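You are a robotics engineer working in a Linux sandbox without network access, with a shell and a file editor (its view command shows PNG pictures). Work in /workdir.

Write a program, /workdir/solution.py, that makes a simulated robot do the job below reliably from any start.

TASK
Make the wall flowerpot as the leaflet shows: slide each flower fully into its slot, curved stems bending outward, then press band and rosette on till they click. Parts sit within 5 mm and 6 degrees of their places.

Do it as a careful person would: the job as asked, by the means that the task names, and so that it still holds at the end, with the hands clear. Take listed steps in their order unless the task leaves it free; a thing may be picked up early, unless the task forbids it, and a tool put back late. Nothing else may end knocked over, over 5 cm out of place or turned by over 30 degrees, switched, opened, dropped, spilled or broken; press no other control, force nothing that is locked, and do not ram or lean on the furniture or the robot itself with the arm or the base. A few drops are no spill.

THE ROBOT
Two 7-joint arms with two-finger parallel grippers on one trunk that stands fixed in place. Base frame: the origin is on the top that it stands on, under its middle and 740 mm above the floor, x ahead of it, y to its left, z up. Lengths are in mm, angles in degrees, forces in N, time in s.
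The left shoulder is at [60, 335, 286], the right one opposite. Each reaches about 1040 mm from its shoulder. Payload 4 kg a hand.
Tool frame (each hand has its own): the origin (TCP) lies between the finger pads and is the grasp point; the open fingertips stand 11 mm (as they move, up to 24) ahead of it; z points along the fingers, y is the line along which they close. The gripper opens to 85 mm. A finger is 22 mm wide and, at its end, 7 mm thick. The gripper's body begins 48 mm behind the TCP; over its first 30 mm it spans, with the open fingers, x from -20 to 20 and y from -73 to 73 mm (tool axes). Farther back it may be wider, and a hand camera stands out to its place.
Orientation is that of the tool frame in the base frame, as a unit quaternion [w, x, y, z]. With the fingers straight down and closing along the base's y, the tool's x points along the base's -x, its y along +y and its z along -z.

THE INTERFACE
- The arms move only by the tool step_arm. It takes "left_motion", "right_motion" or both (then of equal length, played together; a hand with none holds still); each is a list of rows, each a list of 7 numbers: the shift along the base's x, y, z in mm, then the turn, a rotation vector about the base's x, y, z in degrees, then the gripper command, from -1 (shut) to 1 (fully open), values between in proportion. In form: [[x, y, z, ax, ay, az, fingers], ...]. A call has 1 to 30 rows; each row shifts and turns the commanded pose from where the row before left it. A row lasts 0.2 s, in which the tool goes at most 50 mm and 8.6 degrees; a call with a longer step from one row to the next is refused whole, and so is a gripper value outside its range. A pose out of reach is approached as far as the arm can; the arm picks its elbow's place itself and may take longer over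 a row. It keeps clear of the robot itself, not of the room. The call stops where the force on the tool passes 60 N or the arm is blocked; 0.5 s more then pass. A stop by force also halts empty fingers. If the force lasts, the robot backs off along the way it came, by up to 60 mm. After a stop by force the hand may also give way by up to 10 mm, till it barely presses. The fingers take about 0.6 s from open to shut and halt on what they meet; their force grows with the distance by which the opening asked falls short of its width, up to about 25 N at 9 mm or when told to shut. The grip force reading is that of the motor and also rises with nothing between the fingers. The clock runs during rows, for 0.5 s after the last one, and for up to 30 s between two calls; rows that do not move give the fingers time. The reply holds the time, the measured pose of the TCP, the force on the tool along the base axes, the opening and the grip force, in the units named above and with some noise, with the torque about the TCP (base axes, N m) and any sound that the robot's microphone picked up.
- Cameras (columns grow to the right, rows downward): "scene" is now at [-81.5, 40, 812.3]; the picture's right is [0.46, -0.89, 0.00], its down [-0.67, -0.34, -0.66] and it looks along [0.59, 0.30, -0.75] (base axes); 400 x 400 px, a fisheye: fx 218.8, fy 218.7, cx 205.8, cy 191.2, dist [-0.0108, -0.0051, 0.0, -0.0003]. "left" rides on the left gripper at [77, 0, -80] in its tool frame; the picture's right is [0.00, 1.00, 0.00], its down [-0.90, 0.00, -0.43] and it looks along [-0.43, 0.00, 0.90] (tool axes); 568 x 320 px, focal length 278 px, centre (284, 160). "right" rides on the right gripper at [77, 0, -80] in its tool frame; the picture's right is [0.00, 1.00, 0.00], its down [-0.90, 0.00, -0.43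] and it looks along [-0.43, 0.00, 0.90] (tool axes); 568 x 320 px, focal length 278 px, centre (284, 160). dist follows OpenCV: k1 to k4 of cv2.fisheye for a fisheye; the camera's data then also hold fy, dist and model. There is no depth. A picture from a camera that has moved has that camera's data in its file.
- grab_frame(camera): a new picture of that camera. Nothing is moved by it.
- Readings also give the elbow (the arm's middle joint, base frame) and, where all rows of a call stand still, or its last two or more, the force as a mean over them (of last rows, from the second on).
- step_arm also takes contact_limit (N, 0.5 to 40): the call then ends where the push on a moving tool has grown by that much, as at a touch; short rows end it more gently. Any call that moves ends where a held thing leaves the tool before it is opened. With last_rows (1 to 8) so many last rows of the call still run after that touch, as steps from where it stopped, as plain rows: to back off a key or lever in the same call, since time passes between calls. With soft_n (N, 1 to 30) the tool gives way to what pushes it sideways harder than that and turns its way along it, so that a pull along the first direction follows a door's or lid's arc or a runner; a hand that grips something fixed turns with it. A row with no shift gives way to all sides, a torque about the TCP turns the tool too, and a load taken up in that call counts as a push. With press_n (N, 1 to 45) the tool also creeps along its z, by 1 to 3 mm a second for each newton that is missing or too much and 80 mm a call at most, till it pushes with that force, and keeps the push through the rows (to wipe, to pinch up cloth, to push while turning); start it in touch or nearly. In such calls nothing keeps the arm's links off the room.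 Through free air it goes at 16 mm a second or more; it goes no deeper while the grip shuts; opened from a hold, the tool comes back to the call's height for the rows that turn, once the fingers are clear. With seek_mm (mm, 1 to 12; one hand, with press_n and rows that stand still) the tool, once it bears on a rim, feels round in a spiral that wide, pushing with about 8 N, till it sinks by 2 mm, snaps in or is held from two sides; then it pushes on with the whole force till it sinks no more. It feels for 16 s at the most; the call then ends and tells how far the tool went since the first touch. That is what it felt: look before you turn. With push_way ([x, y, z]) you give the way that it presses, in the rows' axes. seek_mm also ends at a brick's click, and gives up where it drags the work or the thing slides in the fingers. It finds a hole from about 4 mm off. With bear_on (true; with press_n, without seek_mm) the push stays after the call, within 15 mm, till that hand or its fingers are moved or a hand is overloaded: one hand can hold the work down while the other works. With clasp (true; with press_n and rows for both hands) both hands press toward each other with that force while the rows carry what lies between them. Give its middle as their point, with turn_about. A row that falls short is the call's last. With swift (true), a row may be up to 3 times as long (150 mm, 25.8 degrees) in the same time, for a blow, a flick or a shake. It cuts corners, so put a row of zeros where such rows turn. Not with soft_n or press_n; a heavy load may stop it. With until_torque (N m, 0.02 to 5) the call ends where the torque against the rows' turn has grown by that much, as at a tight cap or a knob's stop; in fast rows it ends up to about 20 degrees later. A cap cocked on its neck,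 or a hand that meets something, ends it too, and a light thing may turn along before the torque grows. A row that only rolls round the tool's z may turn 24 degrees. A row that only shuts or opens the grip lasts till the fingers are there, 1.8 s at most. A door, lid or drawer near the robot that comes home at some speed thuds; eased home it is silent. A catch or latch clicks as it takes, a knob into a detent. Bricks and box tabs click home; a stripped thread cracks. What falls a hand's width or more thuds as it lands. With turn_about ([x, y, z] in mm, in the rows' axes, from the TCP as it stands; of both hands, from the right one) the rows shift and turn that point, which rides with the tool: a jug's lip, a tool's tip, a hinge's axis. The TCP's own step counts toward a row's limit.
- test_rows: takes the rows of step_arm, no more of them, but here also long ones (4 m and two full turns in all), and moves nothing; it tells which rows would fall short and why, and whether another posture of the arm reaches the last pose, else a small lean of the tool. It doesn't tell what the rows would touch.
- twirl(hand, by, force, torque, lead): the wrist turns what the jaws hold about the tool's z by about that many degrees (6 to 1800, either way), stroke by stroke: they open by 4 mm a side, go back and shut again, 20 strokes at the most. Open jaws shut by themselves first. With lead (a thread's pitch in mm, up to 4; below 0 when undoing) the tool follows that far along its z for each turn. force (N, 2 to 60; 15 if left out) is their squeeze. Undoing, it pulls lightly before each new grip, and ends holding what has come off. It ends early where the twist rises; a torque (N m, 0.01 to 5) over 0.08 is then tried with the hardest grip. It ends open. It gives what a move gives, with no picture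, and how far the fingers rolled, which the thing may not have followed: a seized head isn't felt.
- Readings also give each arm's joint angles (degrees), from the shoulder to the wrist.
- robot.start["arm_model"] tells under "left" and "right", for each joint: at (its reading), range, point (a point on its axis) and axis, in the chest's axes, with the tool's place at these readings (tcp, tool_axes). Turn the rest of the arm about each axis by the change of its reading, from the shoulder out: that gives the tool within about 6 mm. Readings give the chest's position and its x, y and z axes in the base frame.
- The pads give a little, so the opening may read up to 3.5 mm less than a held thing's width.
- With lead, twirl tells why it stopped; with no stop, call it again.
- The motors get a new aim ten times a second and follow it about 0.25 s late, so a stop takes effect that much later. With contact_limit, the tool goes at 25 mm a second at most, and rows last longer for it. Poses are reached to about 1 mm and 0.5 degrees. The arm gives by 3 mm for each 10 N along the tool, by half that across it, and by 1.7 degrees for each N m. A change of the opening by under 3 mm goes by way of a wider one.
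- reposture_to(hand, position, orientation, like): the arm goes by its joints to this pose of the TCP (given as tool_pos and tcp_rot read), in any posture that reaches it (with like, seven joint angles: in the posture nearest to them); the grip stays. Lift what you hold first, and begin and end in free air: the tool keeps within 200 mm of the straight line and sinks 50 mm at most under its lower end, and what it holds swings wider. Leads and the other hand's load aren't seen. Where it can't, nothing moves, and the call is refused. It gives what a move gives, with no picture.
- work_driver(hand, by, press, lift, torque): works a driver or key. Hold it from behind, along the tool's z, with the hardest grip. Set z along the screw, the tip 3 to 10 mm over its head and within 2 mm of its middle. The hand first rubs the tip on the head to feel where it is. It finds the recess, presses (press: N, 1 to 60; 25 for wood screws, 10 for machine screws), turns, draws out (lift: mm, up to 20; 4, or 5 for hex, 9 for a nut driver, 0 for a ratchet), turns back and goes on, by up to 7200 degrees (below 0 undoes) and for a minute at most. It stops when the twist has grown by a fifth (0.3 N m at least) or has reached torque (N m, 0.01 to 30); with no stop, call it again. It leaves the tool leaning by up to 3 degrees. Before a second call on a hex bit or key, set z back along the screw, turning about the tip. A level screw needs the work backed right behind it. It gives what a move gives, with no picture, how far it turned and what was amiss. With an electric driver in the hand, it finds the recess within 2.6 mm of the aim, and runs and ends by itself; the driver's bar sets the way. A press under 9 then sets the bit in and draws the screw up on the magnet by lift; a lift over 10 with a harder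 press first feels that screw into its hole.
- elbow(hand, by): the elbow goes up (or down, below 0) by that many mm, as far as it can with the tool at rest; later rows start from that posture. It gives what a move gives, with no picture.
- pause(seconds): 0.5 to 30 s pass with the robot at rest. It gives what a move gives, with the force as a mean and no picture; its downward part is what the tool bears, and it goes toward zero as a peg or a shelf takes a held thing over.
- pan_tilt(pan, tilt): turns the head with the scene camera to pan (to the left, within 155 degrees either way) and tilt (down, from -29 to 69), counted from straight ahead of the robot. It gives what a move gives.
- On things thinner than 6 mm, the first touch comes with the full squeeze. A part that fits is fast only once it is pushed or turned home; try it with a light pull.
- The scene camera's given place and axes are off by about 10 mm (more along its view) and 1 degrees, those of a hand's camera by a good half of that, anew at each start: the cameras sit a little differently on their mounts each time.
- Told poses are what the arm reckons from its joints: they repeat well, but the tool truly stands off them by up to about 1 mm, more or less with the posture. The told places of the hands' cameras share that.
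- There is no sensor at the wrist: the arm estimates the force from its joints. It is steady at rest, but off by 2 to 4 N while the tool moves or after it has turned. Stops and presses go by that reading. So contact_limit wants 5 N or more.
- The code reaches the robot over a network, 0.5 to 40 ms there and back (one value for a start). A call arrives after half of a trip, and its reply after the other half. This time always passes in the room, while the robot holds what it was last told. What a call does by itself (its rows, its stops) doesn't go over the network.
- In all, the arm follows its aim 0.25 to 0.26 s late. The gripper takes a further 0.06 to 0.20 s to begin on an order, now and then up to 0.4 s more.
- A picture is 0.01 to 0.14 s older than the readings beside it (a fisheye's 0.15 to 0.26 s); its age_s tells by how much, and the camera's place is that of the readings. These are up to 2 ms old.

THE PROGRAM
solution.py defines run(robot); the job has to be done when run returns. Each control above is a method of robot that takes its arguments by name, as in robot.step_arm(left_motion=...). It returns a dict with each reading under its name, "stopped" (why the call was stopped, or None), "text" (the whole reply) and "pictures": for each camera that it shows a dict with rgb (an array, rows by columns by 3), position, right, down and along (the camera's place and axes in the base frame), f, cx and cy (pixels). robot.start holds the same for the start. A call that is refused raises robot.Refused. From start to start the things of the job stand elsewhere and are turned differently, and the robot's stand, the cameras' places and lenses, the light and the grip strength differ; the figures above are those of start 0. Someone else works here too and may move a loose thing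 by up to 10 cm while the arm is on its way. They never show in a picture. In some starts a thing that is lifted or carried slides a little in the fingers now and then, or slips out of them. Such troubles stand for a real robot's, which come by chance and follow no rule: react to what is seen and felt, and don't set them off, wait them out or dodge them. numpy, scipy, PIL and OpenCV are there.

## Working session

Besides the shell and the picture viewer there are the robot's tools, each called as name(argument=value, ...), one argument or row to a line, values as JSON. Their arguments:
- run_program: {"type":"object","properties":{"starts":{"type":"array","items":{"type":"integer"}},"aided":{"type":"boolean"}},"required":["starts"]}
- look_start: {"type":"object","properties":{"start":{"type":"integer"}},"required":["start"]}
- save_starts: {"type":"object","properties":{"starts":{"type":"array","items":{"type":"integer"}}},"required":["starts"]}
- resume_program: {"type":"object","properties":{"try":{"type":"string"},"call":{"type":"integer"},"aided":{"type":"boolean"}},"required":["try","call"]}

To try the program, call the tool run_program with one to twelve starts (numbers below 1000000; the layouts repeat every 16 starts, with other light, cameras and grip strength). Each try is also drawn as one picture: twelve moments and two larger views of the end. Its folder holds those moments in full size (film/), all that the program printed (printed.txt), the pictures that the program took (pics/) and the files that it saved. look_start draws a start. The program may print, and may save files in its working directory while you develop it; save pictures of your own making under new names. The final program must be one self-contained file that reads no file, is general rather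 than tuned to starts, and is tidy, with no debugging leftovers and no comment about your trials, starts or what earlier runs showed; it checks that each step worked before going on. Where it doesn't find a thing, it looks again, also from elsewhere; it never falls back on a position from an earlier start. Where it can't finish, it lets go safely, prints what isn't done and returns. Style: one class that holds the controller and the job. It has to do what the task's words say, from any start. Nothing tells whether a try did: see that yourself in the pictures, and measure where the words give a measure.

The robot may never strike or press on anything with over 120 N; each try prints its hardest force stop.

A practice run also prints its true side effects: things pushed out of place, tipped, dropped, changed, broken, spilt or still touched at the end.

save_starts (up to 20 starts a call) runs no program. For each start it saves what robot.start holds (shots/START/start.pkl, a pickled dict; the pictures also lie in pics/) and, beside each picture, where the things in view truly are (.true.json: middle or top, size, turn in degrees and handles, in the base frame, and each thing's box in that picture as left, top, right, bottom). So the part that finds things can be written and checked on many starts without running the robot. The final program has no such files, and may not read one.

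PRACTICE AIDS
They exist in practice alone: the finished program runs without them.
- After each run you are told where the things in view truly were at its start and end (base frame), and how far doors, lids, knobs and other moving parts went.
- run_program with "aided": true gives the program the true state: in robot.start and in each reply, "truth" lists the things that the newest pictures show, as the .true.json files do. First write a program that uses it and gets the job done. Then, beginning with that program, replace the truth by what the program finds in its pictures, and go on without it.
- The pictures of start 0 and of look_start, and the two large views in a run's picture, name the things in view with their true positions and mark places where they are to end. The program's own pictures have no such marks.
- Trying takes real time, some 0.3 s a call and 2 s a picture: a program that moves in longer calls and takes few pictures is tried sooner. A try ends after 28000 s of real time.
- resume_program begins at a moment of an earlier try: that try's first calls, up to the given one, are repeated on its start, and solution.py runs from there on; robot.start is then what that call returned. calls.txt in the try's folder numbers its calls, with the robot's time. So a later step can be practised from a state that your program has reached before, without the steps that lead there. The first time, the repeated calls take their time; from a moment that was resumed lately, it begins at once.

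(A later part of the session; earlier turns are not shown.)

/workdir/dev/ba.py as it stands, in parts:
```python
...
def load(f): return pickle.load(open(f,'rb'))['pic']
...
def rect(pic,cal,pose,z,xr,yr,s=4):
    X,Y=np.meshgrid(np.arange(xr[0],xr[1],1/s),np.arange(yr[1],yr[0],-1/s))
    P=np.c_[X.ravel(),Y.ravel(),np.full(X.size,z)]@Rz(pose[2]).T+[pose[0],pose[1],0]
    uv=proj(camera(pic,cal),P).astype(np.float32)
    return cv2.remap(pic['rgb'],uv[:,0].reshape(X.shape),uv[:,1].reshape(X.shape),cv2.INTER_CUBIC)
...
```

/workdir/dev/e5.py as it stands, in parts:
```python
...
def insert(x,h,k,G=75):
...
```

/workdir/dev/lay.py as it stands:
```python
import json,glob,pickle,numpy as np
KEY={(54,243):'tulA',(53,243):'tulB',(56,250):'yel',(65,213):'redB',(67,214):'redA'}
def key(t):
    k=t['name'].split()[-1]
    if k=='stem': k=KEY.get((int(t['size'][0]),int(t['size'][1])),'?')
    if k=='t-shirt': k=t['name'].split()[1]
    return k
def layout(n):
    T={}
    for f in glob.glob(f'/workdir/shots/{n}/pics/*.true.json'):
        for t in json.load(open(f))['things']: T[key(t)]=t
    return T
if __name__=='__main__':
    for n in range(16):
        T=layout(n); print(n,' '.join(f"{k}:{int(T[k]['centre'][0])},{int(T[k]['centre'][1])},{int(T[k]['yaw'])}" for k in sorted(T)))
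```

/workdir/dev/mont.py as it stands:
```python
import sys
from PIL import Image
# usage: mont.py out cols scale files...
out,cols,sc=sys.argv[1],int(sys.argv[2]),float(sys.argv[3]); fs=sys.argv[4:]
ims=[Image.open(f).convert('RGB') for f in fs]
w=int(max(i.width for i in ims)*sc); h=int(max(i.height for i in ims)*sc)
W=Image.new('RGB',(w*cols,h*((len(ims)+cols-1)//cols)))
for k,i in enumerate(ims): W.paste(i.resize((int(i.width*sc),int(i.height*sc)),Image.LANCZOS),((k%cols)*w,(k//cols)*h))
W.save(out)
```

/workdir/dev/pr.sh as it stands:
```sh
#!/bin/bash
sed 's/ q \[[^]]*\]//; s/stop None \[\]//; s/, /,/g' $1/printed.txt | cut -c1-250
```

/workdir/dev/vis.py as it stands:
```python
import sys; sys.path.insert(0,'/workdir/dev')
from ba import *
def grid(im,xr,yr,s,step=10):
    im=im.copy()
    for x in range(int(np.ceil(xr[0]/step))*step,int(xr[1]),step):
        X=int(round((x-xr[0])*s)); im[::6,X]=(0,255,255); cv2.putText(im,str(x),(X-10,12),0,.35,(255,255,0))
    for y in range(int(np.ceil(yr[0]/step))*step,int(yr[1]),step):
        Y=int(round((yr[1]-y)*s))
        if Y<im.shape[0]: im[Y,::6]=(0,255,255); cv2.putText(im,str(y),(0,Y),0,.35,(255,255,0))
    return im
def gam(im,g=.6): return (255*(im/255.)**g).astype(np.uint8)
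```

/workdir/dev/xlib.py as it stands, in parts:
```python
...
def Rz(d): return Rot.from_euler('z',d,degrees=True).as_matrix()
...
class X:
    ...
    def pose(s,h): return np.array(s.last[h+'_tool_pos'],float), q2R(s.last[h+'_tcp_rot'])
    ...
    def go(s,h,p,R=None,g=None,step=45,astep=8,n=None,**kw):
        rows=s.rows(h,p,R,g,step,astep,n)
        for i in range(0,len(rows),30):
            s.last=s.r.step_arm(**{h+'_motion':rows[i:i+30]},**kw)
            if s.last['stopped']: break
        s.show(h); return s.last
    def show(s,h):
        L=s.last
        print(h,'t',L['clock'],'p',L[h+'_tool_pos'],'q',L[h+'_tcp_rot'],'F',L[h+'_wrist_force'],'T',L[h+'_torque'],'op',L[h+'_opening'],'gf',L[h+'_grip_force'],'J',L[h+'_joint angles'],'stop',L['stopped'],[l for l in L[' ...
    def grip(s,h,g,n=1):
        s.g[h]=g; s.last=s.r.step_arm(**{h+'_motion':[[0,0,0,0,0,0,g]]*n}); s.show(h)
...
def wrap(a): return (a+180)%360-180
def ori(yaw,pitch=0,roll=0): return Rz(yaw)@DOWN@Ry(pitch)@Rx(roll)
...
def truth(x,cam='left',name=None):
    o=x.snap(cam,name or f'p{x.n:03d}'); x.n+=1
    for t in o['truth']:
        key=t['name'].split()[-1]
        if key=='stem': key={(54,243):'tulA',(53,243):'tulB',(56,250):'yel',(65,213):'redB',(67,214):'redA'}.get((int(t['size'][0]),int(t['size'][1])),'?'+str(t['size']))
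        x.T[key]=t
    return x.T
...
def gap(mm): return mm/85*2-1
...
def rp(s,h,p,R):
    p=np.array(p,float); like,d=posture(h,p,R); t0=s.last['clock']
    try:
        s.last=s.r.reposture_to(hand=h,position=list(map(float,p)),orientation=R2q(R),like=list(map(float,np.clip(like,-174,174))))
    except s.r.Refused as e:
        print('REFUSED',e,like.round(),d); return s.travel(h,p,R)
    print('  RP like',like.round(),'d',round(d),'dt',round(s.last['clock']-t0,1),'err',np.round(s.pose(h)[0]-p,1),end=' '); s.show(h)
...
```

resume_program(
  try="runs/008_start2",
  call=23,
  aided=true,
)

```text
start 2: the program ran to its end; ended at 85 s after 44 calls; force stops 0; side effects: none; picture: runs/010_start2/film.png
truly, at the start (base frame, mm): slotted flowerpot middle [347.0, 164.0, 19.0], turned 81.0 degrees; aster stem middle [322.0, 332.0, 11.0], turned 85.0 degrees; tulip stem middle [301.0, -102.0, 11.0], turned 89.0 degrees; aster stem middle [201.0, 546.0, 11.0], turned 99.0 degrees; tulip stem middle [278.0, 445.0, 11.0], turned 85.0 degrees; aster stem middle [246.0, -9.0, 11.0], turned 98.0 degrees; scalloped rim band middle [287.0, -286.0, 6.0], turned 72.0 degrees; foam rosette middle [195.0, 150.0, 8.0], turned -37.0 degrees
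truly, at the end (base frame, mm): slotted flowerpot middle [392.0, 188.0, 19.0], turned 92.0 degrees; aster stem middle [236.0, 69.0, 33.0], turned 18.0 degrees; tulip stem middle [265.0, 114.0, 11.0], turned 104.0 degrees; tulip stem middle [278.0, 445.0, 11.0], turned 85.0 degrees; aster stem middle [294.0, 12.0, 11.0], turned 98.0 degrees; scalloped rim band middle [287.0, -286.0, 6.0], turned 72.0 degrees; foam rosette middle [389.0, -189.0, 8.0], turned -38.0 degrees; folded white t-shirt middle [301.0, -525.0, 30.0], turned 91.0 degrees; folded blue t-shirt middle [306.0, -519.0, 10.0], turned 89.0 degrees; leaflet middle [-128.0, 282.0, 133.0], turned 91.0 degrees
3.6 J [-5.0, 22.2, 0.5, 131.7, -0.6, 26.1, 10.9] stop None []
  RP like [ 50.  25.   0. 126.   0.  29. -76.] d 345 dt 5.0 err [0.3 0.5 0. ] left t 74.8 p [270.4, 83.7, 83.0] q [0.0, 0.975, 0.222, 0.002] F [-1.1, -2.1, 2.2] T [0.91, 0.1, -0.36] op 12.0 gf 33.6 J [50.3, 24.4, 1.2, 127.2, -0.7, 28.4, -74.3] stop None []
   REL redB [-52.5  12.3   0. ] 31.0 [54.0, 77.0] 0 pot [358.0, 167.0, 19.0] 84.0 0
left t 75.7 p [215.8, 56.6, 78.7] q [0.0, 0.974, 0.228, -0.002] F [-1.6, -1.3, 1.5] T [0.78, -0.02, -0.32] op 12.0 gf 33.9 J [61.0, 24.4, 1.5, 129.0, -1.9, 26.7, -84.3] stop None []
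left t 76.6 p [216.1, 56.3, 33.7] q [0.005, 0.974, 0.226, -0.004] F [-2.4, -0.5, 15.9] T [0.63, 0.03, -0.15] op 12.0 gf 33.9 J [59.6, 31.6, 0.2, 131.4, -2.8, 16.6, -82.7] stop None []
DEP 15 left t 78.3 p [236.7, 65.7, 33.7] q [0.005, 0.975, 0.224, -0.001] F [-2.8, -1.6, 10.2] T [-0.36, 0.16, -0.09] op 12.0 gf 33.9 J [56.0, 31.8, 0.4, 130.8, -1.7, 16.9, -79.9] stop None []
   REL redB [-74.6  58.1   0. ] 29.0 [-9.0, 55.0] 11 pot [367.0, 171.0, 19.0] 87.0 0
DEP 30 left t 79.5 p [250.2, 72.1, 33.4] q [0.004, 0.975, 0.224, -0.001] F [-3.7, 0.4, 12.4] T [-0.32, 0.27, 0.16] op 12.0 gf 33.9 J [53.2, 32.0, 0.1, 130.3, -1.2, 17.3, -77.9] stop None []
   REL redB [-67.5  59.1   0. ] 25.0 [-9.0, 55.0] 11 pot [376.0, 175.0, 19.0] 91.0 0
DEP 45 left t 80.6 p [265.0, 78.9, 33.6] q [0.004, 0.975, 0.224, 0.0] F [-5.4, -1.2, 15.2] T [-0.07, -0.39, -0.24] op 12.0 gf 33.8 J [50.2, 32.2, -0.1, 129.6, -0.6, 17.8, -75.7] stop None []
   REL redB [-64.5  58.4   0. ] 23.0 [-9.0, 55.0] 11 pot [388.0, 181.0, 19.0] 93.0 0
DEP 52 left t 81.5 p [270.5, 82.1, 33.2] q [0.004, 0.975, 0.224, 0.0] F [-2.6, -1.3, 9.5] T [-0.25, 0.39, -0.05] op 12.0 gf 33.8 J [49.2, 32.3, -0.1, 129.4, -0.3, 17.9, -74.9] stop None []
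   REL redB [-64.6  58.5   0. ] 22.0 [-9.0, 55.0] 11 pot [393.0, 185.0, 19.0] 94.0 0
left t 83.4 p [270.4, 82.2, 33.2] q [0.004, 0.975, 0.223, -0.001] F [-0.2, -0.5, -0.8] T [0.06, 0.07, 0.02] op 30.0 gf 0.1 J [48.9, 32.3, -0.3, 129.5, -0.4, 17.9, -74.7] stop None []
left t 84.3 p [271.5, 83.8, 89.7] q [0.001, 0.975, 0.223, 0.0] F [-0.3, 0.9, 0.3] T [-0.03, 0.02, 0.02] op 30.0 gf 0.0 J [49.2, 23.4, 0.2, 126.6, -0.3, 29.9, -74.6] stop None []
   REL redB [-208.6  105.2    0. ] -74.0 [-11.0, 77.0] 90 pot [392.0, 188.0, 19.0] 92.0 0
left t 85.1 p [237.9, 105.1, 89.7] q [0.001, 0.974, 0.228, 0.0] F [-0.5, 0.6, 2.1] T [0.16, -0.1, 0.02] op 30.0 gf 0.0 J [51.8, 20.3, 0.5, 133.2, -0.4, 26.4, -77.4] stop None []
```

```bash
cd /workdir; dev/pr.sh runs/010_start2 | head -32; python3 dev/mont.py /tmp/m.png 3 1 runs/010_start2/p00[2-9].png runs/010_start2/p01[0-1].png runs/010_start2/p01[56].png
```

```text
   REL tulA [-26.4   7.8   0. ] 10.0 [53.0,76.0] 0 pot [347.0,164.0,19.0] 81.0 0
right t 47.0 p [203.5,126.3,80.5] F [0.7,-0.9,-0.5] T [-0.41,0.02,0.27] op 12.0 gf 33.3 J [72.0,38.2,-0.5,98.0,0.4,43.7,-65.8] 
right t 47.9 p [201.3,127.7,29.6] F [0.3,0.1,0.1] T [-0.62,0.02,0.22] op 12.0 gf 33.3 J [72.5,43.7,-0.4,99.3,0.5,37.2,-65.8] 
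DEP 15 right t 49.4 p [224.6,130.3,30.0] F [-1.3,-0.7,-0.9] T [0.14,-0.32,0.1] op 12.0 gf 34.1 J [69.8,44.5,-0.6,97.2,0.7,38.5,-63.5] 
   REL tulA [-30.6  43.1   0. ] 15.0 [1.0,23.0] 0 pot [347.0,164.0,19.0] 82.0 0
DEP 30 right t 50.6 p [239.2,132.7,29.5] F [0.0,0.6,0.0] T [-0.24,-0.02,-0.24] op 12.0 gf 33.8 J [68.3,45.2,-0.6,95.6,0.8,39.4,-62.1] 
   REL tulA [-27.   31.5   0. ] 15.0 [0.0,23.0] 0 pot [350.0,165.0,19.0] 82.0 0
DEP 45 right t 51.7 p [254.5,133.8,29.5] F [-1.1,-0.2,-0.7] T [0.05,-0.2,0.26] op 12.0 gf 33.9 J [66.7,45.8,-0.8,94.1,0.9,40.3,-60.6] 
   REL tulA [-24.1  17.8   0. ] 15.0 [0.0,23.0] 0 pot [351.0,165.0,19.0] 82.0 0
DEP 54 right t 52.6 p [263.7,134.9,29.7] F [0.5,-0.3,-0.1] T [-0.01,0.12,-0.1] op 12.0 gf 33.9 J [65.8,46.2,-0.8,93.1,1.0,40.9,-59.7] 
   REL tulA [-24.1  15.5   0. ] 13.0 [0.0,23.0] 0 pot [357.0,167.0,19.0] 84.0 0
DEP 58 right t 53.4 p [266.8,135.6,29.5] F [-1.0,0.3,0.6] T [-0.07,-0.12,0.1] op 12.0 gf 33.9 J [65.5,46.3,-0.8,92.7,1.0,41.1,-59.4] 
   REL tulA [-23.9  13.5   0. ] 13.0 [0.0,23.0] 0 pot [358.0,168.0,19.0] 84.0 0
DEP 62 right t 54.1 p [271.4,136.5,29.4] F [1.7,1.2,1.7] T [-0.08,0.23,0.04] op 12.0 gf 34.0 J [65.0,46.6,-0.8,92.1,1.0,41.5,-59.0] 
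   REL tulA [-22.4   8.7   0. ] 13.0 [0.0,23.0] 0 pot [358.0,168.0,19.0] 84.0 0
right t 55.3 p [271.2,136.4,29.1] F [0.8,-0.2,0.8] T [0.42,0.12,-0.03] op 20.0 gf 0.2 J [65.1,46.6,-0.8,92.1,1.0,41.5,-59.0] 
right t 56.4 p [271.3,135.7,100.5] F [2.9,0.1,0.4] T [0.01,0.3,0.04] op 20.0 gf 0.0 J [65.0,39.8,-0.9,89.6,0.9,50.8,-58.9] 
   REL tulA [-22.4   8.7   0. ] 13.0 [0.0,22.0] 0 pot [358.0,167.0,19.0] 84.0 0
  RP like [-15.  -4.  -0. 122.   0.  62.  15.] d 370 dt 4.5 err [ 0.  -0.1 -0.1] right t 60.9 p [300.0,-400.1,249.9] F [4.3,1.3,0.6] T [0.11,0.58,-0.06] op 20.0 gf 0.0 J [-13.7,-3.9,2.7,121.7,0.2,62.3,16.4] 
  RP like [  1.  16.   0. 119.   0.  45.  -1.] d 386 dt 3.1 err [ 0.  -0.4 -0.1] left t 64.0 p [400.0,331.6,159.9] F [-1.2,-1.1,4.4] T [0.63,0.02,-0.29] op 85.2 gf 0.1 J [-1.6,16.1,-1.4,118.5,0.5,45.5,0.1] 
  RP like [ -4.  21.   0. 131.   0.  27.   9.] d 317 dt 1.7 err [-0.1 -0.4  0.1] left t 65.7 p [355.6,355.3,90.1] F [-1.8,-0.8,2.9] T [0.72,-0.17,-0.21] op 85.2 gf 0.1 J [-6.8,21.2,-1.9,131.3,1.4,27.5,8.6] 
left t 66.8 p [355.4,355.3,89.7] F [-1.7,-1.6,3.0] T [0.84,-0.18,-0.21] op 30.4 gf 0.1 J [-6.8,21.2,-1.9,131.4,1.4,27.4,8.6] 
left t 67.8 p [355.4,356.0,27.8] F [-1.1,-1.9,2.8] T [0.81,0.04,-0.26] op 30.4 gf 0.1 J [-6.1,32.0,-1.0,134.4,2.0,13.7,8.1] 
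left t 68.9 p [355.3,356.0,27.8] F [-1.2,-2.4,2.4] T [0.89,-0.04,-0.23] op 12.0 gf 33.7 J [-6.1,32.0,-1.0,134.4,2.0,13.7,8.1] 
left t 69.8 p [356.2,356.2,83.5] F [-0.3,-2.6,2.0] T [0.96,0.05,-0.42] op 12.0 gf 33.6 J [-5.0,22.2,0.5,131.7,-0.6,26.1,10.9] 
  RP like [ 50.  25.   0. 126.   0.  29. -76.] d 345 dt 5.0 err [0.3 0.5 0. ] left t 74.8 p [270.4,83.7,83.0] F [-1.1,-2.1,2.2] T [0.91,0.1,-0.36] op 12.0 gf 33.6 J [50.3,24.4,1.2,127.2,-0.7,28.4,-74.3] 
   REL redB [-52.5  12.3   0. ] 31.0 [54.0,77.0] 0 pot [358.0,167.0,19.0] 84.0 0
left t 75.7 p [215.8,56.6,78.7] F [-1.6,-1.3,1.5] T [0.78,-0.02,-0.32] op 12.0 gf 33.9 J [61.0,24.4,1.5,129.0,-1.9,26.7,-84.3] 
left t 76.6 p [216.1,56.3,33.7] F [-2.4,-0.5,15.9] T [0.63,0.03,-0.15] op 12.0 gf 33.9 J [59.6,31.6,0.2,131.4,-2.8,16.6,-82.7] 
DEP 15 left t 78.3 p [236.7,65.7,33.7] F [-2.8,-1.6,10.2] T [-0.36,0.16,-0.09] op 12.0 gf 33.9 J [56.0,31.8,0.4,130.8,-1.7,16.9,-79.9] 
   REL redB [-74.6  58.1   0. ] 29.0 [-9.0,55.0] 11 pot [367.0,171.0,19.0] 87.0 0
DEP 30 left t 79.5 p [250.2,72.1,33.4] F [-3.7,0.4,12.4] T [-0.32,0.27,0.16] op 12.0 gf 33.9 J [53.2,32.0,0.1,130.3,-1.2,17.3,-77.9] 
```

View /tmp/m.png

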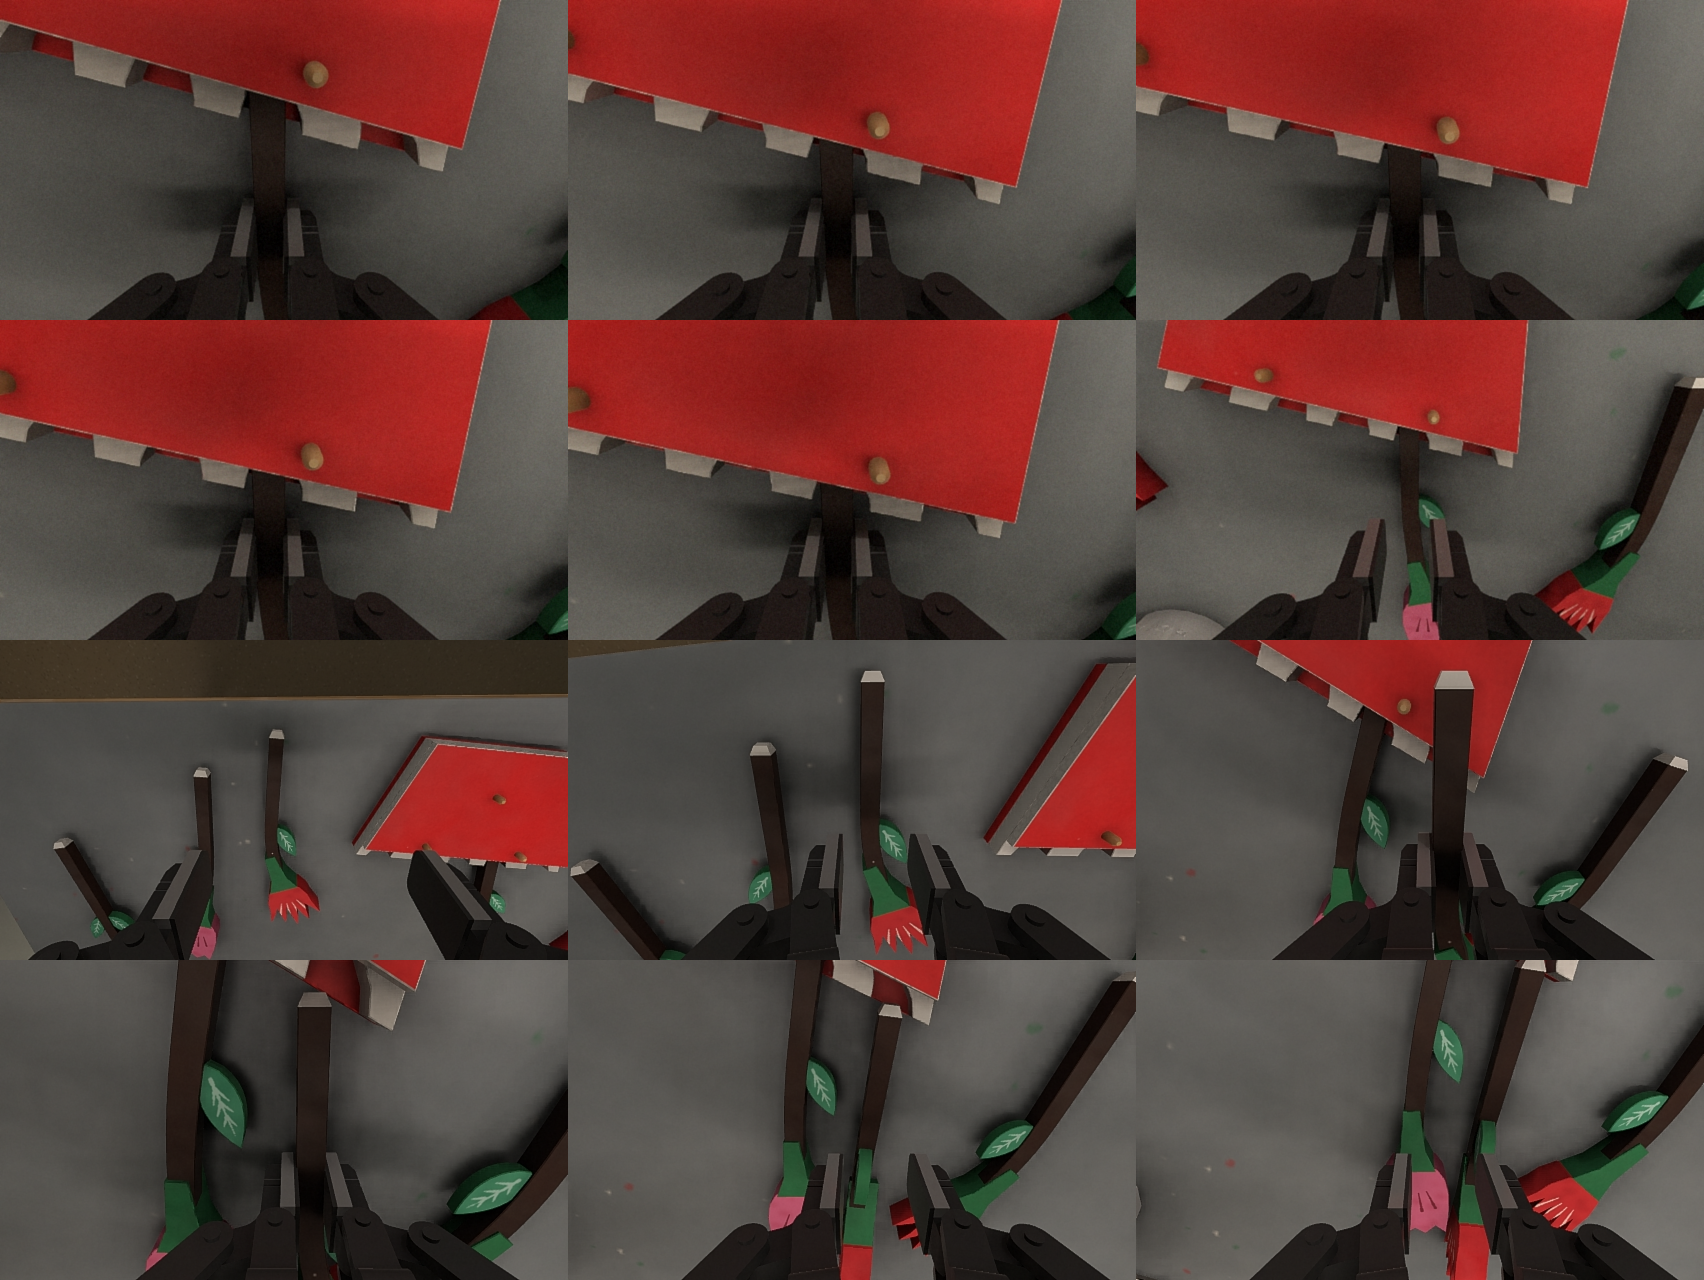

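```bash
cd /workdir; cat dev/e3.py | head -50; python3 dev/mont.py /tmp/m.png 4 .75 runs/005_start2/s*.png
```

```text
def run(robot):
    x=X(robot)
    T={}
    for t in robot.start['truth']: T.setdefault(t['name'],[]).append(t)
    pot=T['slotted flowerpot'][0]; c=np.array(pot['centre']); yaw=pot['yaw']
    x.travel('right',[350,-420,330],ori(-30))
    h='left'
    for d in ([0,0,0],[0,0,0],[1,0,0],[1,0,0],[-1,0,0],[-1,0,0],[0,.5,0],[0,.5,0],[0,-.5,0],[0,-.5,0],[0,0,-.5],[0,0,-.5],[0,0,.5],[0,0,.5],[0,0,0],[30,0,0],[0,0,0],[-30,0,0],[0,0,0]):
        x.last=robot.step_arm(left_motion=[[*d,0,0,0,1]]); print(d,end=' '); x.show(h)
    k=0
    for yaw,pitch,roll,dist in [(0,-25,0,220),(0,0,0,200),(30,-25,15,220),(60,-10,-15,250),(90,-25,0,200),(90,0,0,300),(135,-10,0,180),(180,-25,0,170),(180,0,0,170),(180,15,0,170),(180,-25,0,300),(225,-10,0,200),(270,-25,0,200),(270,0,0,250)]:
        R=ori(yaw,-pitch,roll); p=aim(c+[0,0,7],dist,R)+R[:,0]*-10
        x.travel(h,p,R); x.snap(h,f'c{k:02d}'); k+=1
    # stems from straight above, two directions each
    k=0
    for t in T['aster stem']+T['tulip stem']+T['scalloped rim band']+T['foam rosette']:
        cc=np.array(t['centre'])
        for yaw,pitch,dist in ((t['yaw']+90,-25,190),(t['yaw']+180,-25,170),(t['yaw']+180,5,170),(t['yaw'],-25,170)):
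            if 'band' in t['name']: yaw+=90; dist-=30
            if 'ros' in t['name']: dist-=40
            R=ori(yaw,-pitch); p=aim(cc,dist if abs(wrap(yaw-t['yaw']-90))>1 or 'stem' not in t['name'] else 260,R)-R[:,0]*-10
            w=p-310*R[:,2]-SH[h]
            if not 260<np.linalg.norm(w)<720: print('skip',t['name'],yaw,pitch); continue
            if p[2]<100: x.go(h,x.pose(h)[0]+[0,0,40])
            x.travel(h,p,R); x.snap(h,f's{k:02d}'); print(k,t['name'],cc); k+=1
```

View /tmp/m.png

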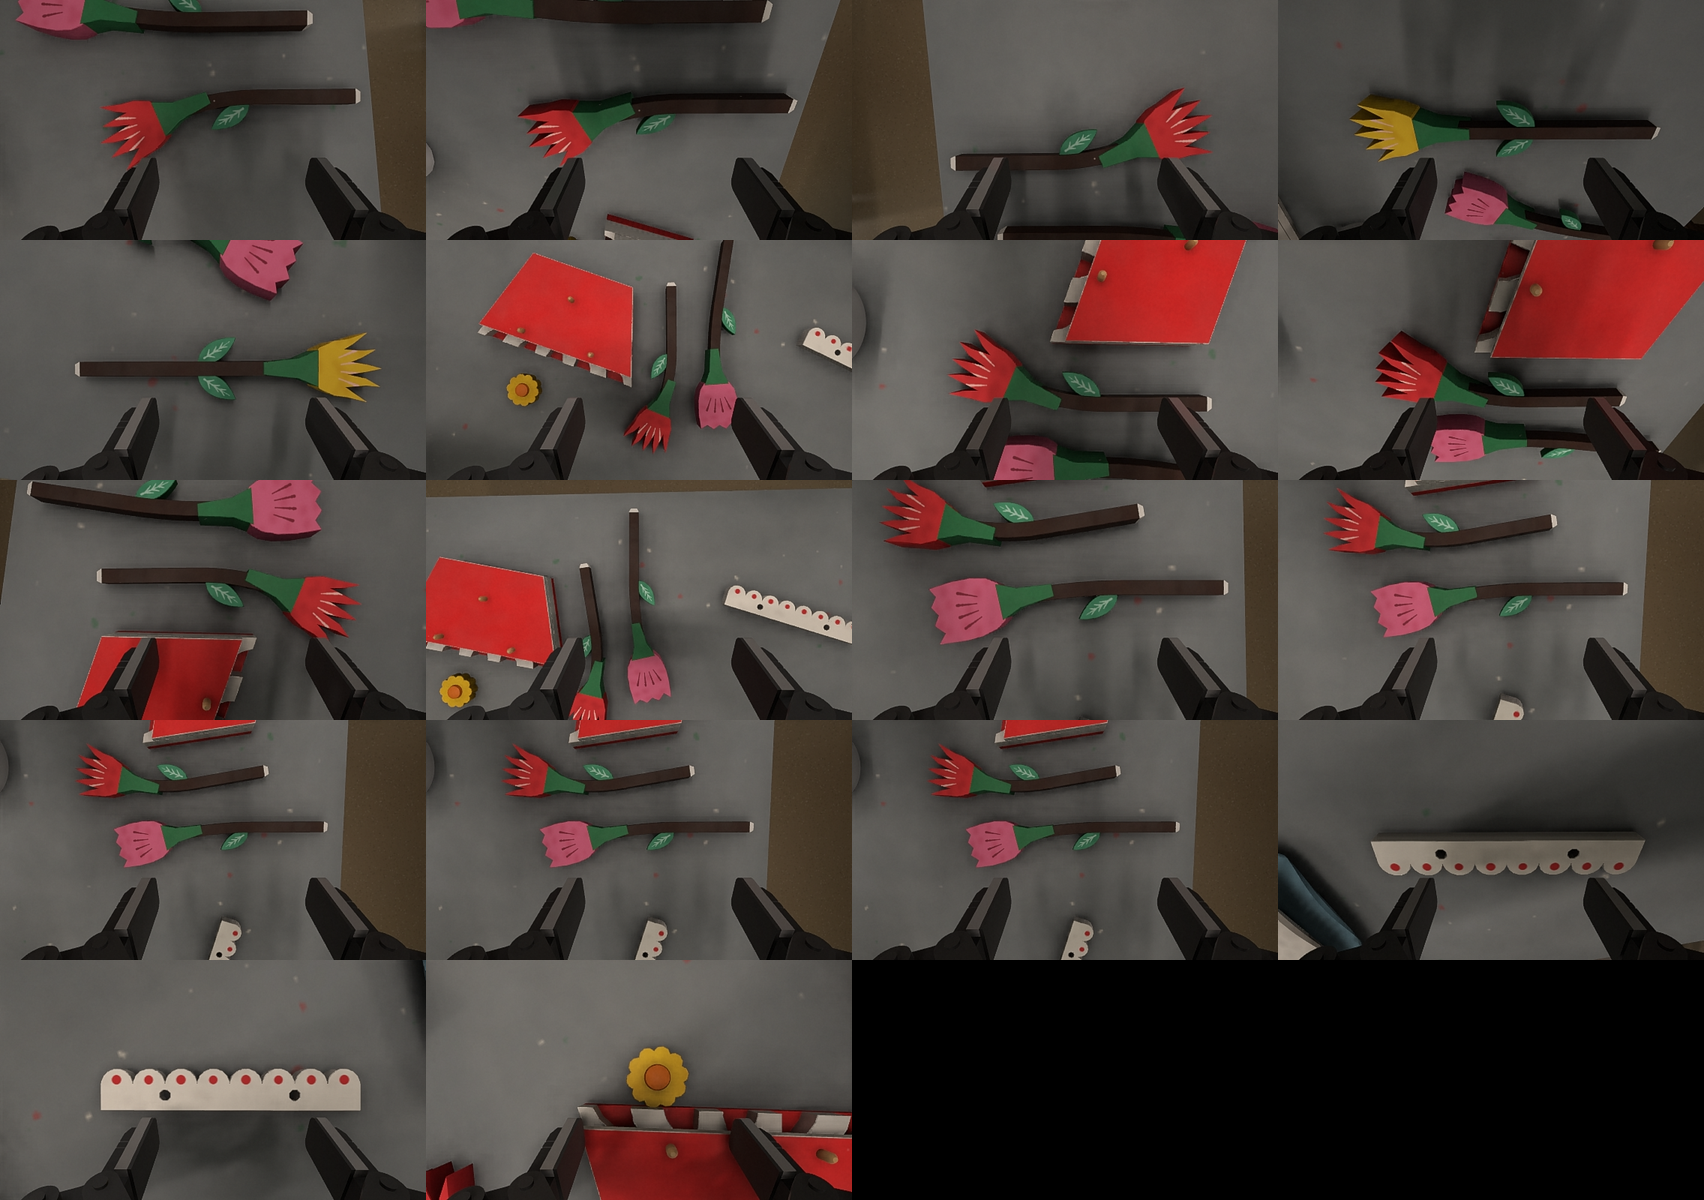

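```bash
cd /workdir; cat > /tmp/dg.py <<'E'
import sys; sys.path.insert(0,'/workdir/dev')
from vis import *
from lay import layout
T=layout(2); cal=np.load('dev/v2.npy')
TIP={'yel':(0,-125),'redB':(26.5,-106.5),'redA':(-27.5,-107),'tulA':(21,-121.5),'tulB':(-20.5,-121.5)}
out=[]
for k,f in (('redB',0),('yel',4),('tulA',10)):
    t=T[k]; tip=np.array(t['centre'][:2])+(Rz(t['yaw'])@[*TIP[k],0])[:2]
    xr,yr=(-10,260),(-35,70) if k!='yel' else (-35,35)
    im=rect(load(f'runs/005_start2/s{f:02d}.pkl'),cal,[*tip,t['yaw']+90],22,xr,yr,6)
    out.append(grid(gam(im),xr,yr,6))
cv2.imwrite('/tmp/m.png',np.vstack(out)[:,:,::-1])
E
python3 /tmp/dg.py
```

```text
(no output)
```

View /tmp/m.png

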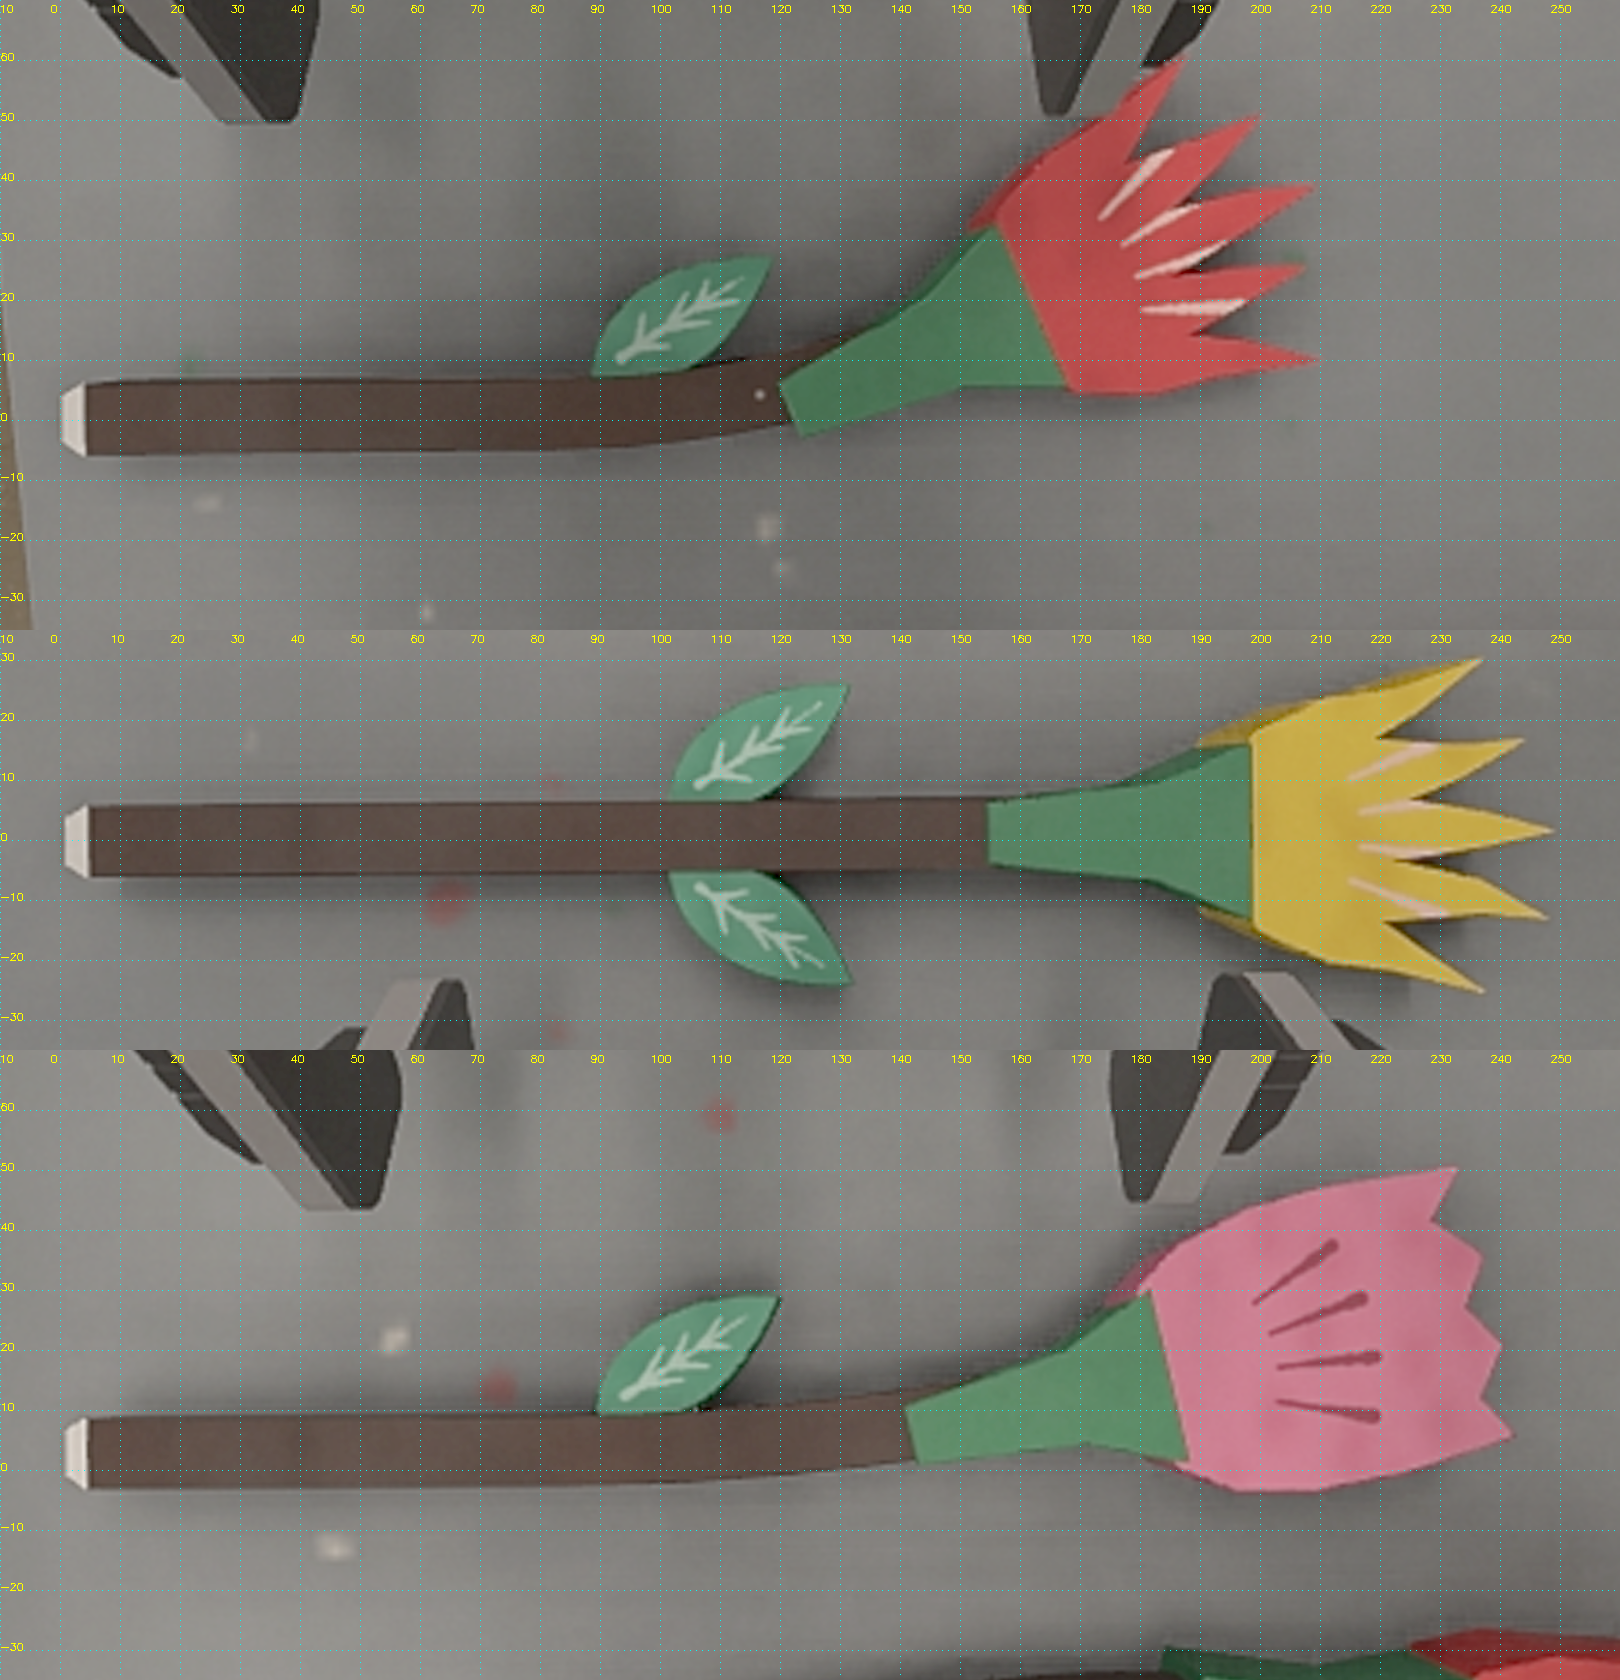

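```bash
cd /workdir; python3 - <<'E'
import pickle
s=pickle.load(open('shots/0/start.pkl','rb'))
print(s.keys()); 
for j in s['arm_model']['left']['joints'] if 'joints' in s['arm_model']['left'] else s['arm_model']['left'].items(): print(j)
print(s['arm_model']['left'].keys() if hasattr(s['arm_model']['left'],'keys') else '')
E
cat > dev/xl2.py <<'E'
TIP={'yel':(0,-125),'redB':(26.5,-106.5),'redA':(-27.5,-107),'tulA':(21,-121.5),'tulB':(-20.5,-121.5)}
SLOT={'yel':0,'tulA':16,'tulB':-16,'redB':32,'redA':-32}
def pt(t,u,v,z): return np.array([*t['centre'][:2],0])+Rz(t['yaw'])@[u,v,z]
def rel(T,k):
    P=T['flowerpot']; t=T[k]
    q=Rz(-P['yaw'])@((pt(t,*TIP[k],0) if k in TIP else pt(t,0,0,0))-pt(P,0,0,0))
    s=Rz(-SLOT.get(k,0))@(q-[0,-69.5,0])
    print('   REL',k,q.round(1),'slot',s[:2].round(1),wrap(t['yaw']-P['yaw']),t['foot_top_z'],t['tilt'],'pot',P['centre'],P['yaw'],P['tilt'])
def cgo(s,h,p,R=None,g=None,step=45,**kw):
    if not hasattr(s,'cmd'): s.cmd={}
    p0,R0=s.cmd.get(h) or s.pose(h)
    if R is None: R=R0
    p=np.array(p,float); d=p-p0; rv=Rot.from_matrix(R@R0.T).as_rotvec(degrees=True)
    n=max(1,int(math.ceil(max(np.linalg.norm(d)/step,np.linalg.norm(rv)/8))))
    if g is not None: s.g[h]=g
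    s.last=s.r.step_arm(**{h+'_motion':[[*map(float,d/n),*map(float,rv/n),s.g[h]]]*n},**kw)
    s.cmd[h]=None if s.last['stopped'] or 'press_n' in kw else (p,R)
    print('  err',(s.pose(h)[0]-p).round(1),end=' '); s.show(h)
def crp(s,h,p,R):
    if not hasattr(s,'cmd'): s.cmd={}
    rp(s,h,p,R); s.cmd[h]=(np.array(p,float),R)
X.go=cgo; X.rp=crp
def slotpt(P,k,r,z,lat=0): return pt(P,0,-69.5,z)+Rz(P['yaw']+SLOT[k])@[-lat,r,0]
def pick(x,h,k,G=75):
    T=x.T; t=T[k]; ya=t['yaw']
    x.rp(h,pt(t,TIP[k][0],TIP[k][1]+G,90),ori(ya+90)); x.grip(h,gap(30)); x.truth(h); t=T[k]; ya=t['yaw']
    g=pt(t,TIP[k][0],TIP[k][1]+G,28)
    x.go(h,g,ori(ya+90)); x.grip(h,-1); z0=x.pose(h)[0][2]
    x.go(h,g+[0,0,55],ori(ya+90)); return z0
def hold(x,h,n=15):
    P=x.T['flowerpot']; RB=ori(P['yaw']+90,-25)
    x.grip(h,gap(50)); tip=pt(P,0,-42,29)
    x.rp(h,tip-RB[:,2]*20+[0,0,50],RB); x.go(h,tip-RB[:,2]*20+[0,0,12],RB)
    x.go(h,tip-RB[:,2]*20+[0,0,-6],RB,step=3,contact_limit=6)
    x.last=x.r.step_arm(**{h+'_motion':[[0,0,0,0,0,0,x.g[h]]]*6},press_n=n,push_way=[0,0,-1],bear_on=True); x.cmd[h]=None; x.show(h); print(x.last['text'])
    x.truth(h)
def insert(x,h,k,rs,z,G=75,o='left'):
    P=x.T['flowerpot']; R=ori(P['yaw']+SLOT[k]+90); r0=127/math.cos(math.radians(SLOT[k]))+10
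    x.go(h,slotpt(P,k,r0+G,z+50),R); x.go(h,slotpt(P,k,r0+G,z),R)
    for r in rs:
        x.go(h,slotpt(P,k,r+G,z),R,step=4,contact_limit=12); x.show(o); x.truth(h); rel(x.T,k)
        if x.last['stopped']: break
E
cat > dev/e8.py <<'E'
def run(robot):
    x=X(robot); T=x.T; x.g['right']=-1
    x.truth('right')
    h='left'; x.rp(h,[400,332,160],ori(180)); x.truth(h)
    pick(x,h,'redB'); x.rp(h,[355,760,83],ori(180)); x.go(h,[355,760,28.5]); x.grip(h,gap(30)); x.go(h,[355,760,100])
    hold(x,h)
    h='right'
    insert(x,h,'tulA',(115,95,82,76,72,68,64),29.0)
    x.grip(h,gap(22)); x.go(h,x.pose(h)[0]+[0,0,70]); x.truth(h); rel(T,'tulA')
    x.rp(h,[280,0,160],ori(180)); x.truth(h)
    k='redA'; z=pick(x,h,k); P=T['flowerpot']; R=ori(P['yaw']+SLOT[k]+90)
    x.rp(h,slotpt(P,k,200,83),R); x.truth(h)
    insert(x,h,k,(135,115,98),z+.3)
    x.grip(h,gap(22)); x.go(h,x.pose(h)[0]+[0,0,50]); x.truth(h); rel(T,k)
    R2=ori(P['yaw']+SLOT[k]+90-23)
    x.go(h,slotpt(P,k,98+137,80,-7),R2,g=gap(26)); x.truth(h); x.go(h,slotpt(P,k,98+137,29,-7),R2,contact_limit=10); x.grip(h,-1); x.truth(h); rel(T,k)
    for r in (84,78,74,70,66,62):
        x.go(h,slotpt(P,k,r+137,29,-7),R2,step=4,contact_limit=12); x.show('left'); x.truth(h); rel(x.T,k)
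        if x.last['stopped']: break
    x.grip(h,gap(24)); x.go(h,x.pose(h)[0]+[0,0,70]); x.truth(h); rel(T,k); rel(T,'tulA')
    x.rp(h,[390,-190,120],ori(90)); x.truth(h)
    h='left'; x.go(h,x.pose(h)[0]+[0,0,60]); x.truth(h); rel(T,k); rel(T,'tulA')
E
cat dev/xlib.py dev/xl2.py dev/e8.py > solution.py
```

```text
dict_keys(['stopped', 'text', 'clock', 'left_tool_pos', 'left_tcp_rot', 'left_wrist_force', 'left_torque', 'left_opening', 'left_grip_force', 'left_joint angles', 'left_elbow', 'right_tool_pos', 'right_tcp_rot', 'right_wrist_force', 'right_torque', 'right_opening', 'right_grip_force', 'right_joint angles', 'right_elbow', 'chest position', 'chest axes', 'head pan, tilt', 'pictures', 'arm_model'])
('at', [-2.95, 11.14, 21.75, 94.12, -4.31, 75.46, -154.62])
('range', [[-175.0, 175.0], [-126.0, 126.0], [-175.0, 175.0], [2.0, 145.0], [-175.0, 175.0], [-117.0, 117.0], [-175.0, 175.0]])
('point', [[60.0, 330.0, -128.3], [59.7, 335.4, 0.0], [100.0, 343.8, 206.5], [143.2, 340.1, 412.4], [328.1, 420.9, 360.0], [420.9, 464.7, 333.5], [421.3, 464.5, 166.1]])
('axis', [[0.0, 0.0, -1.0], [-0.0514, 0.9987, 0.0], [0.1929, 0.0099, 0.9812], [-0.4109, 0.9089, 0.0716], [0.8749, 0.4152, -0.2495], [-0.429, 0.9033, -0.0013], [0.0021, -0.0004, -1.0]])
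('slides', [False, False, False, False, False, False, False])
('tcp', [421.6, 464.4, 24.0])
('tool_axes', [[-1.0, -0.0005, -0.0021], [-0.0005, 1.0, -0.0004], [0.0021, -0.0004, -1.0]])
dict_keys(['at', 'range', 'point', 'axis', 'slides', 'tcp', 'tool_axes'])
```

resume_program(
  try="runs/008_start2",
  call=23,
  aided=true,
)

```text
start 2: the program ran to its end; ended at 111 s after 70 calls; force stops 0; side effects: wp stem0 on the floor; picture: runs/011_start2/film.png
truly, at the start (base frame, mm): slotted flowerpot middle [347.0, 164.0, 19.0], turned 81.0 degrees; aster stem middle [322.0, 332.0, 11.0], turned 85.0 degrees; tulip stem middle [301.0, -102.0, 11.0], turned 89.0 degrees; aster stem middle [201.0, 546.0, 11.0], turned 99.0 degrees; tulip stem middle [278.0, 445.0, 11.0], turned 85.0 degrees; aster stem middle [246.0, -9.0, 11.0], turned 98.0 degrees; scalloped rim band middle [287.0, -286.0, 6.0], turned 72.0 degrees; foam rosette middle [195.0, 150.0, 8.0], turned -37.0 degrees
truly, at the end (base frame, mm): slotted flowerpot middle [330.0, 114.0, 19.0], turned 91.0 degrees; tulip stem middle [152.0, 62.0, 11.0], turned 92.0 degrees; aster stem middle [201.0, 546.0, 11.0], turned 99.0 degrees; tulip stem middle [278.0, 445.0, 11.0], turned 85.0 degrees; aster stem middle [242.0, 233.0, 24.0], turned 64.0 degrees; scalloped rim band middle [287.0, -286.0, 6.0], turned 72.0 degrees; foam rosette middle [389.0, -189.0, 8.0], turned -38.0 degrees; folded blue t-shirt middle [306.0, -519.0, 10.0], turned 89.0 degrees; folded white t-shirt middle [301.0, -525.0, 30.0], turned 91.0 degrees
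, 0.973, -0.075, -0.216] F [0.8, -1.1, 4.3] T [0.28, 0.09, -0.19] op 53.2 gf 1.1 J [17.2, 50.0, -8.7, 94.1, 0.6, 60.5, -15.8] stop None []
   REL redA [50.9  8.7  0. ] slot [ 1.7 93.3] -32.0 [0.0, 49.0] 7 pot [333.0, 111.0, 19.0] 95.0 0
  err [ 29.6 -18.5  13.4] right t 103.6 p [252.3, 195.0, 42.4] q [-0.007, 0.971, -0.238, 0.001] F [-3.7, 1.9, 6.0] T [-0.01, 0.09, 0.22] op 12.4 gf 33.3 J [66.0, 49.7, -6.8, 81.9, 7.0, 48.0, -102.5] stop None []
left t 103.6 p [398.1, 155.9, 25.1] q [-0.019, 0.974, -0.075, -0.215] F [1.1, -0.7, 5.1] T [0.11, 0.05, -0.13] op 53.2 gf 1.4 J [17.2, 50.1, -8.7, 94.0, 0.5, 60.5, -15.8] stop None []
   REL redA [50.1  5.5  0. ] slot [ 2.7 90.2] -31.0 [1.0, 49.0] 7 pot [334.0, 111.0, 19.0] 95.0 0
  err [ 27.7 -17.3  13.4] right t 104.5 p [254.0, 194.5, 42.4] q [-0.007, 0.972, -0.237, 0.0] F [-6.9, 1.9, 3.9] T [0.18, -0.25, 0.02] op 12.4 gf 33.7 J [65.7, 49.7, -6.8, 81.9, 7.0, 48.0, -102.1] stop None []
left t 104.5 p [399.5, 155.2, 25.1] q [-0.018, 0.974, -0.074, -0.214] F [3.8, -1.4, 4.8] T [-0.06, -0.04, -0.1] op 53.2 gf 1.8 J [17.2, 50.1, -8.7, 93.8, 0.5, 60.5, -15.8] stop None []
   REL redA [50.1  5.5  0. ] slot [ 2.7 90.2] -31.0 [1.0, 49.0] 7 pot [335.0, 110.0, 19.0] 95.0 0
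right t 106.0 p [258.6, 191.9, 39.5] q [-0.007, 0.97, -0.241, 0.001] F [-1.2, -1.0, -1.4] T [0.14, -0.48, 0.11] op 24.0 gf 0.0 J [65.2, 49.9, -6.7, 82.2, 6.9, 47.5, -102.1] stop None []
  err [ 32.3 -20.   10.7] right t 106.9 p [290.9, 171.9, 120.2] q [-0.008, 0.97, -0.241, 0.0] F [1.0, -1.5, -2.4] T [0.31, -0.16, -0.01] op 24.0 gf 0.1 J [60.9, 42.5, -7.4, 80.1, 5.8, 56.9, -97.4] stop None []
   REL redA [48.5  5.   0. ] slot [ 1.6 88.9] -27.0 [-1.0, 49.0] 7 pot [332.0, 114.0, 19.0] 91.0 0
   REL tulA [-25.8  57.8   0. ] slot [ 10.3 129.4] 1.0 [0.0, 22.0] 0 pot [332.0, 114.0, 19.0] 91.0 0
  RP like [  24.   23.    0.  118.    0.   39. -114.] d 388 dt 2.4 err [-0.2 -0.3  1. ] right t 109.3 p [389.8, -190.3, 121.0] q [0.0, 0.708, -0.707, 0.0] F [0.6, -0.4, 1.1] T [0.35, 0.08, -0.13] op 24.0 gf 0.0 J [23.5, 22.4, 1.1, 118.7, -0.7, 39.0, -111.9] stop None []
  err [-0.8  0.6 -1.7] left t 110.8 p [396.7, 156.4, 83.4] q [-0.017, 0.973, -0.076, -0.216] F [0.8, -0.1, 1.3] T [-0.11, 0.02, -0.19] op 50.0 gf 0.1 J [16.7, 43.8, -9.3, 93.1, -0.2, 67.6, -15.8] stop None []
   REL redA [47.4  3.1  0. ] slot [ 1.8 86.7] -27.0 [-1.0, 49.0] 7 pot [330.0, 114.0, 19.0] 91.0 0
   REL tulA [-25.8  57.8   0. ] slot [ 10.3 129.4] 1.0 [0.0, 22.0] 0 pot [330.0, 114.0, 19.0] 91.0 0
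```

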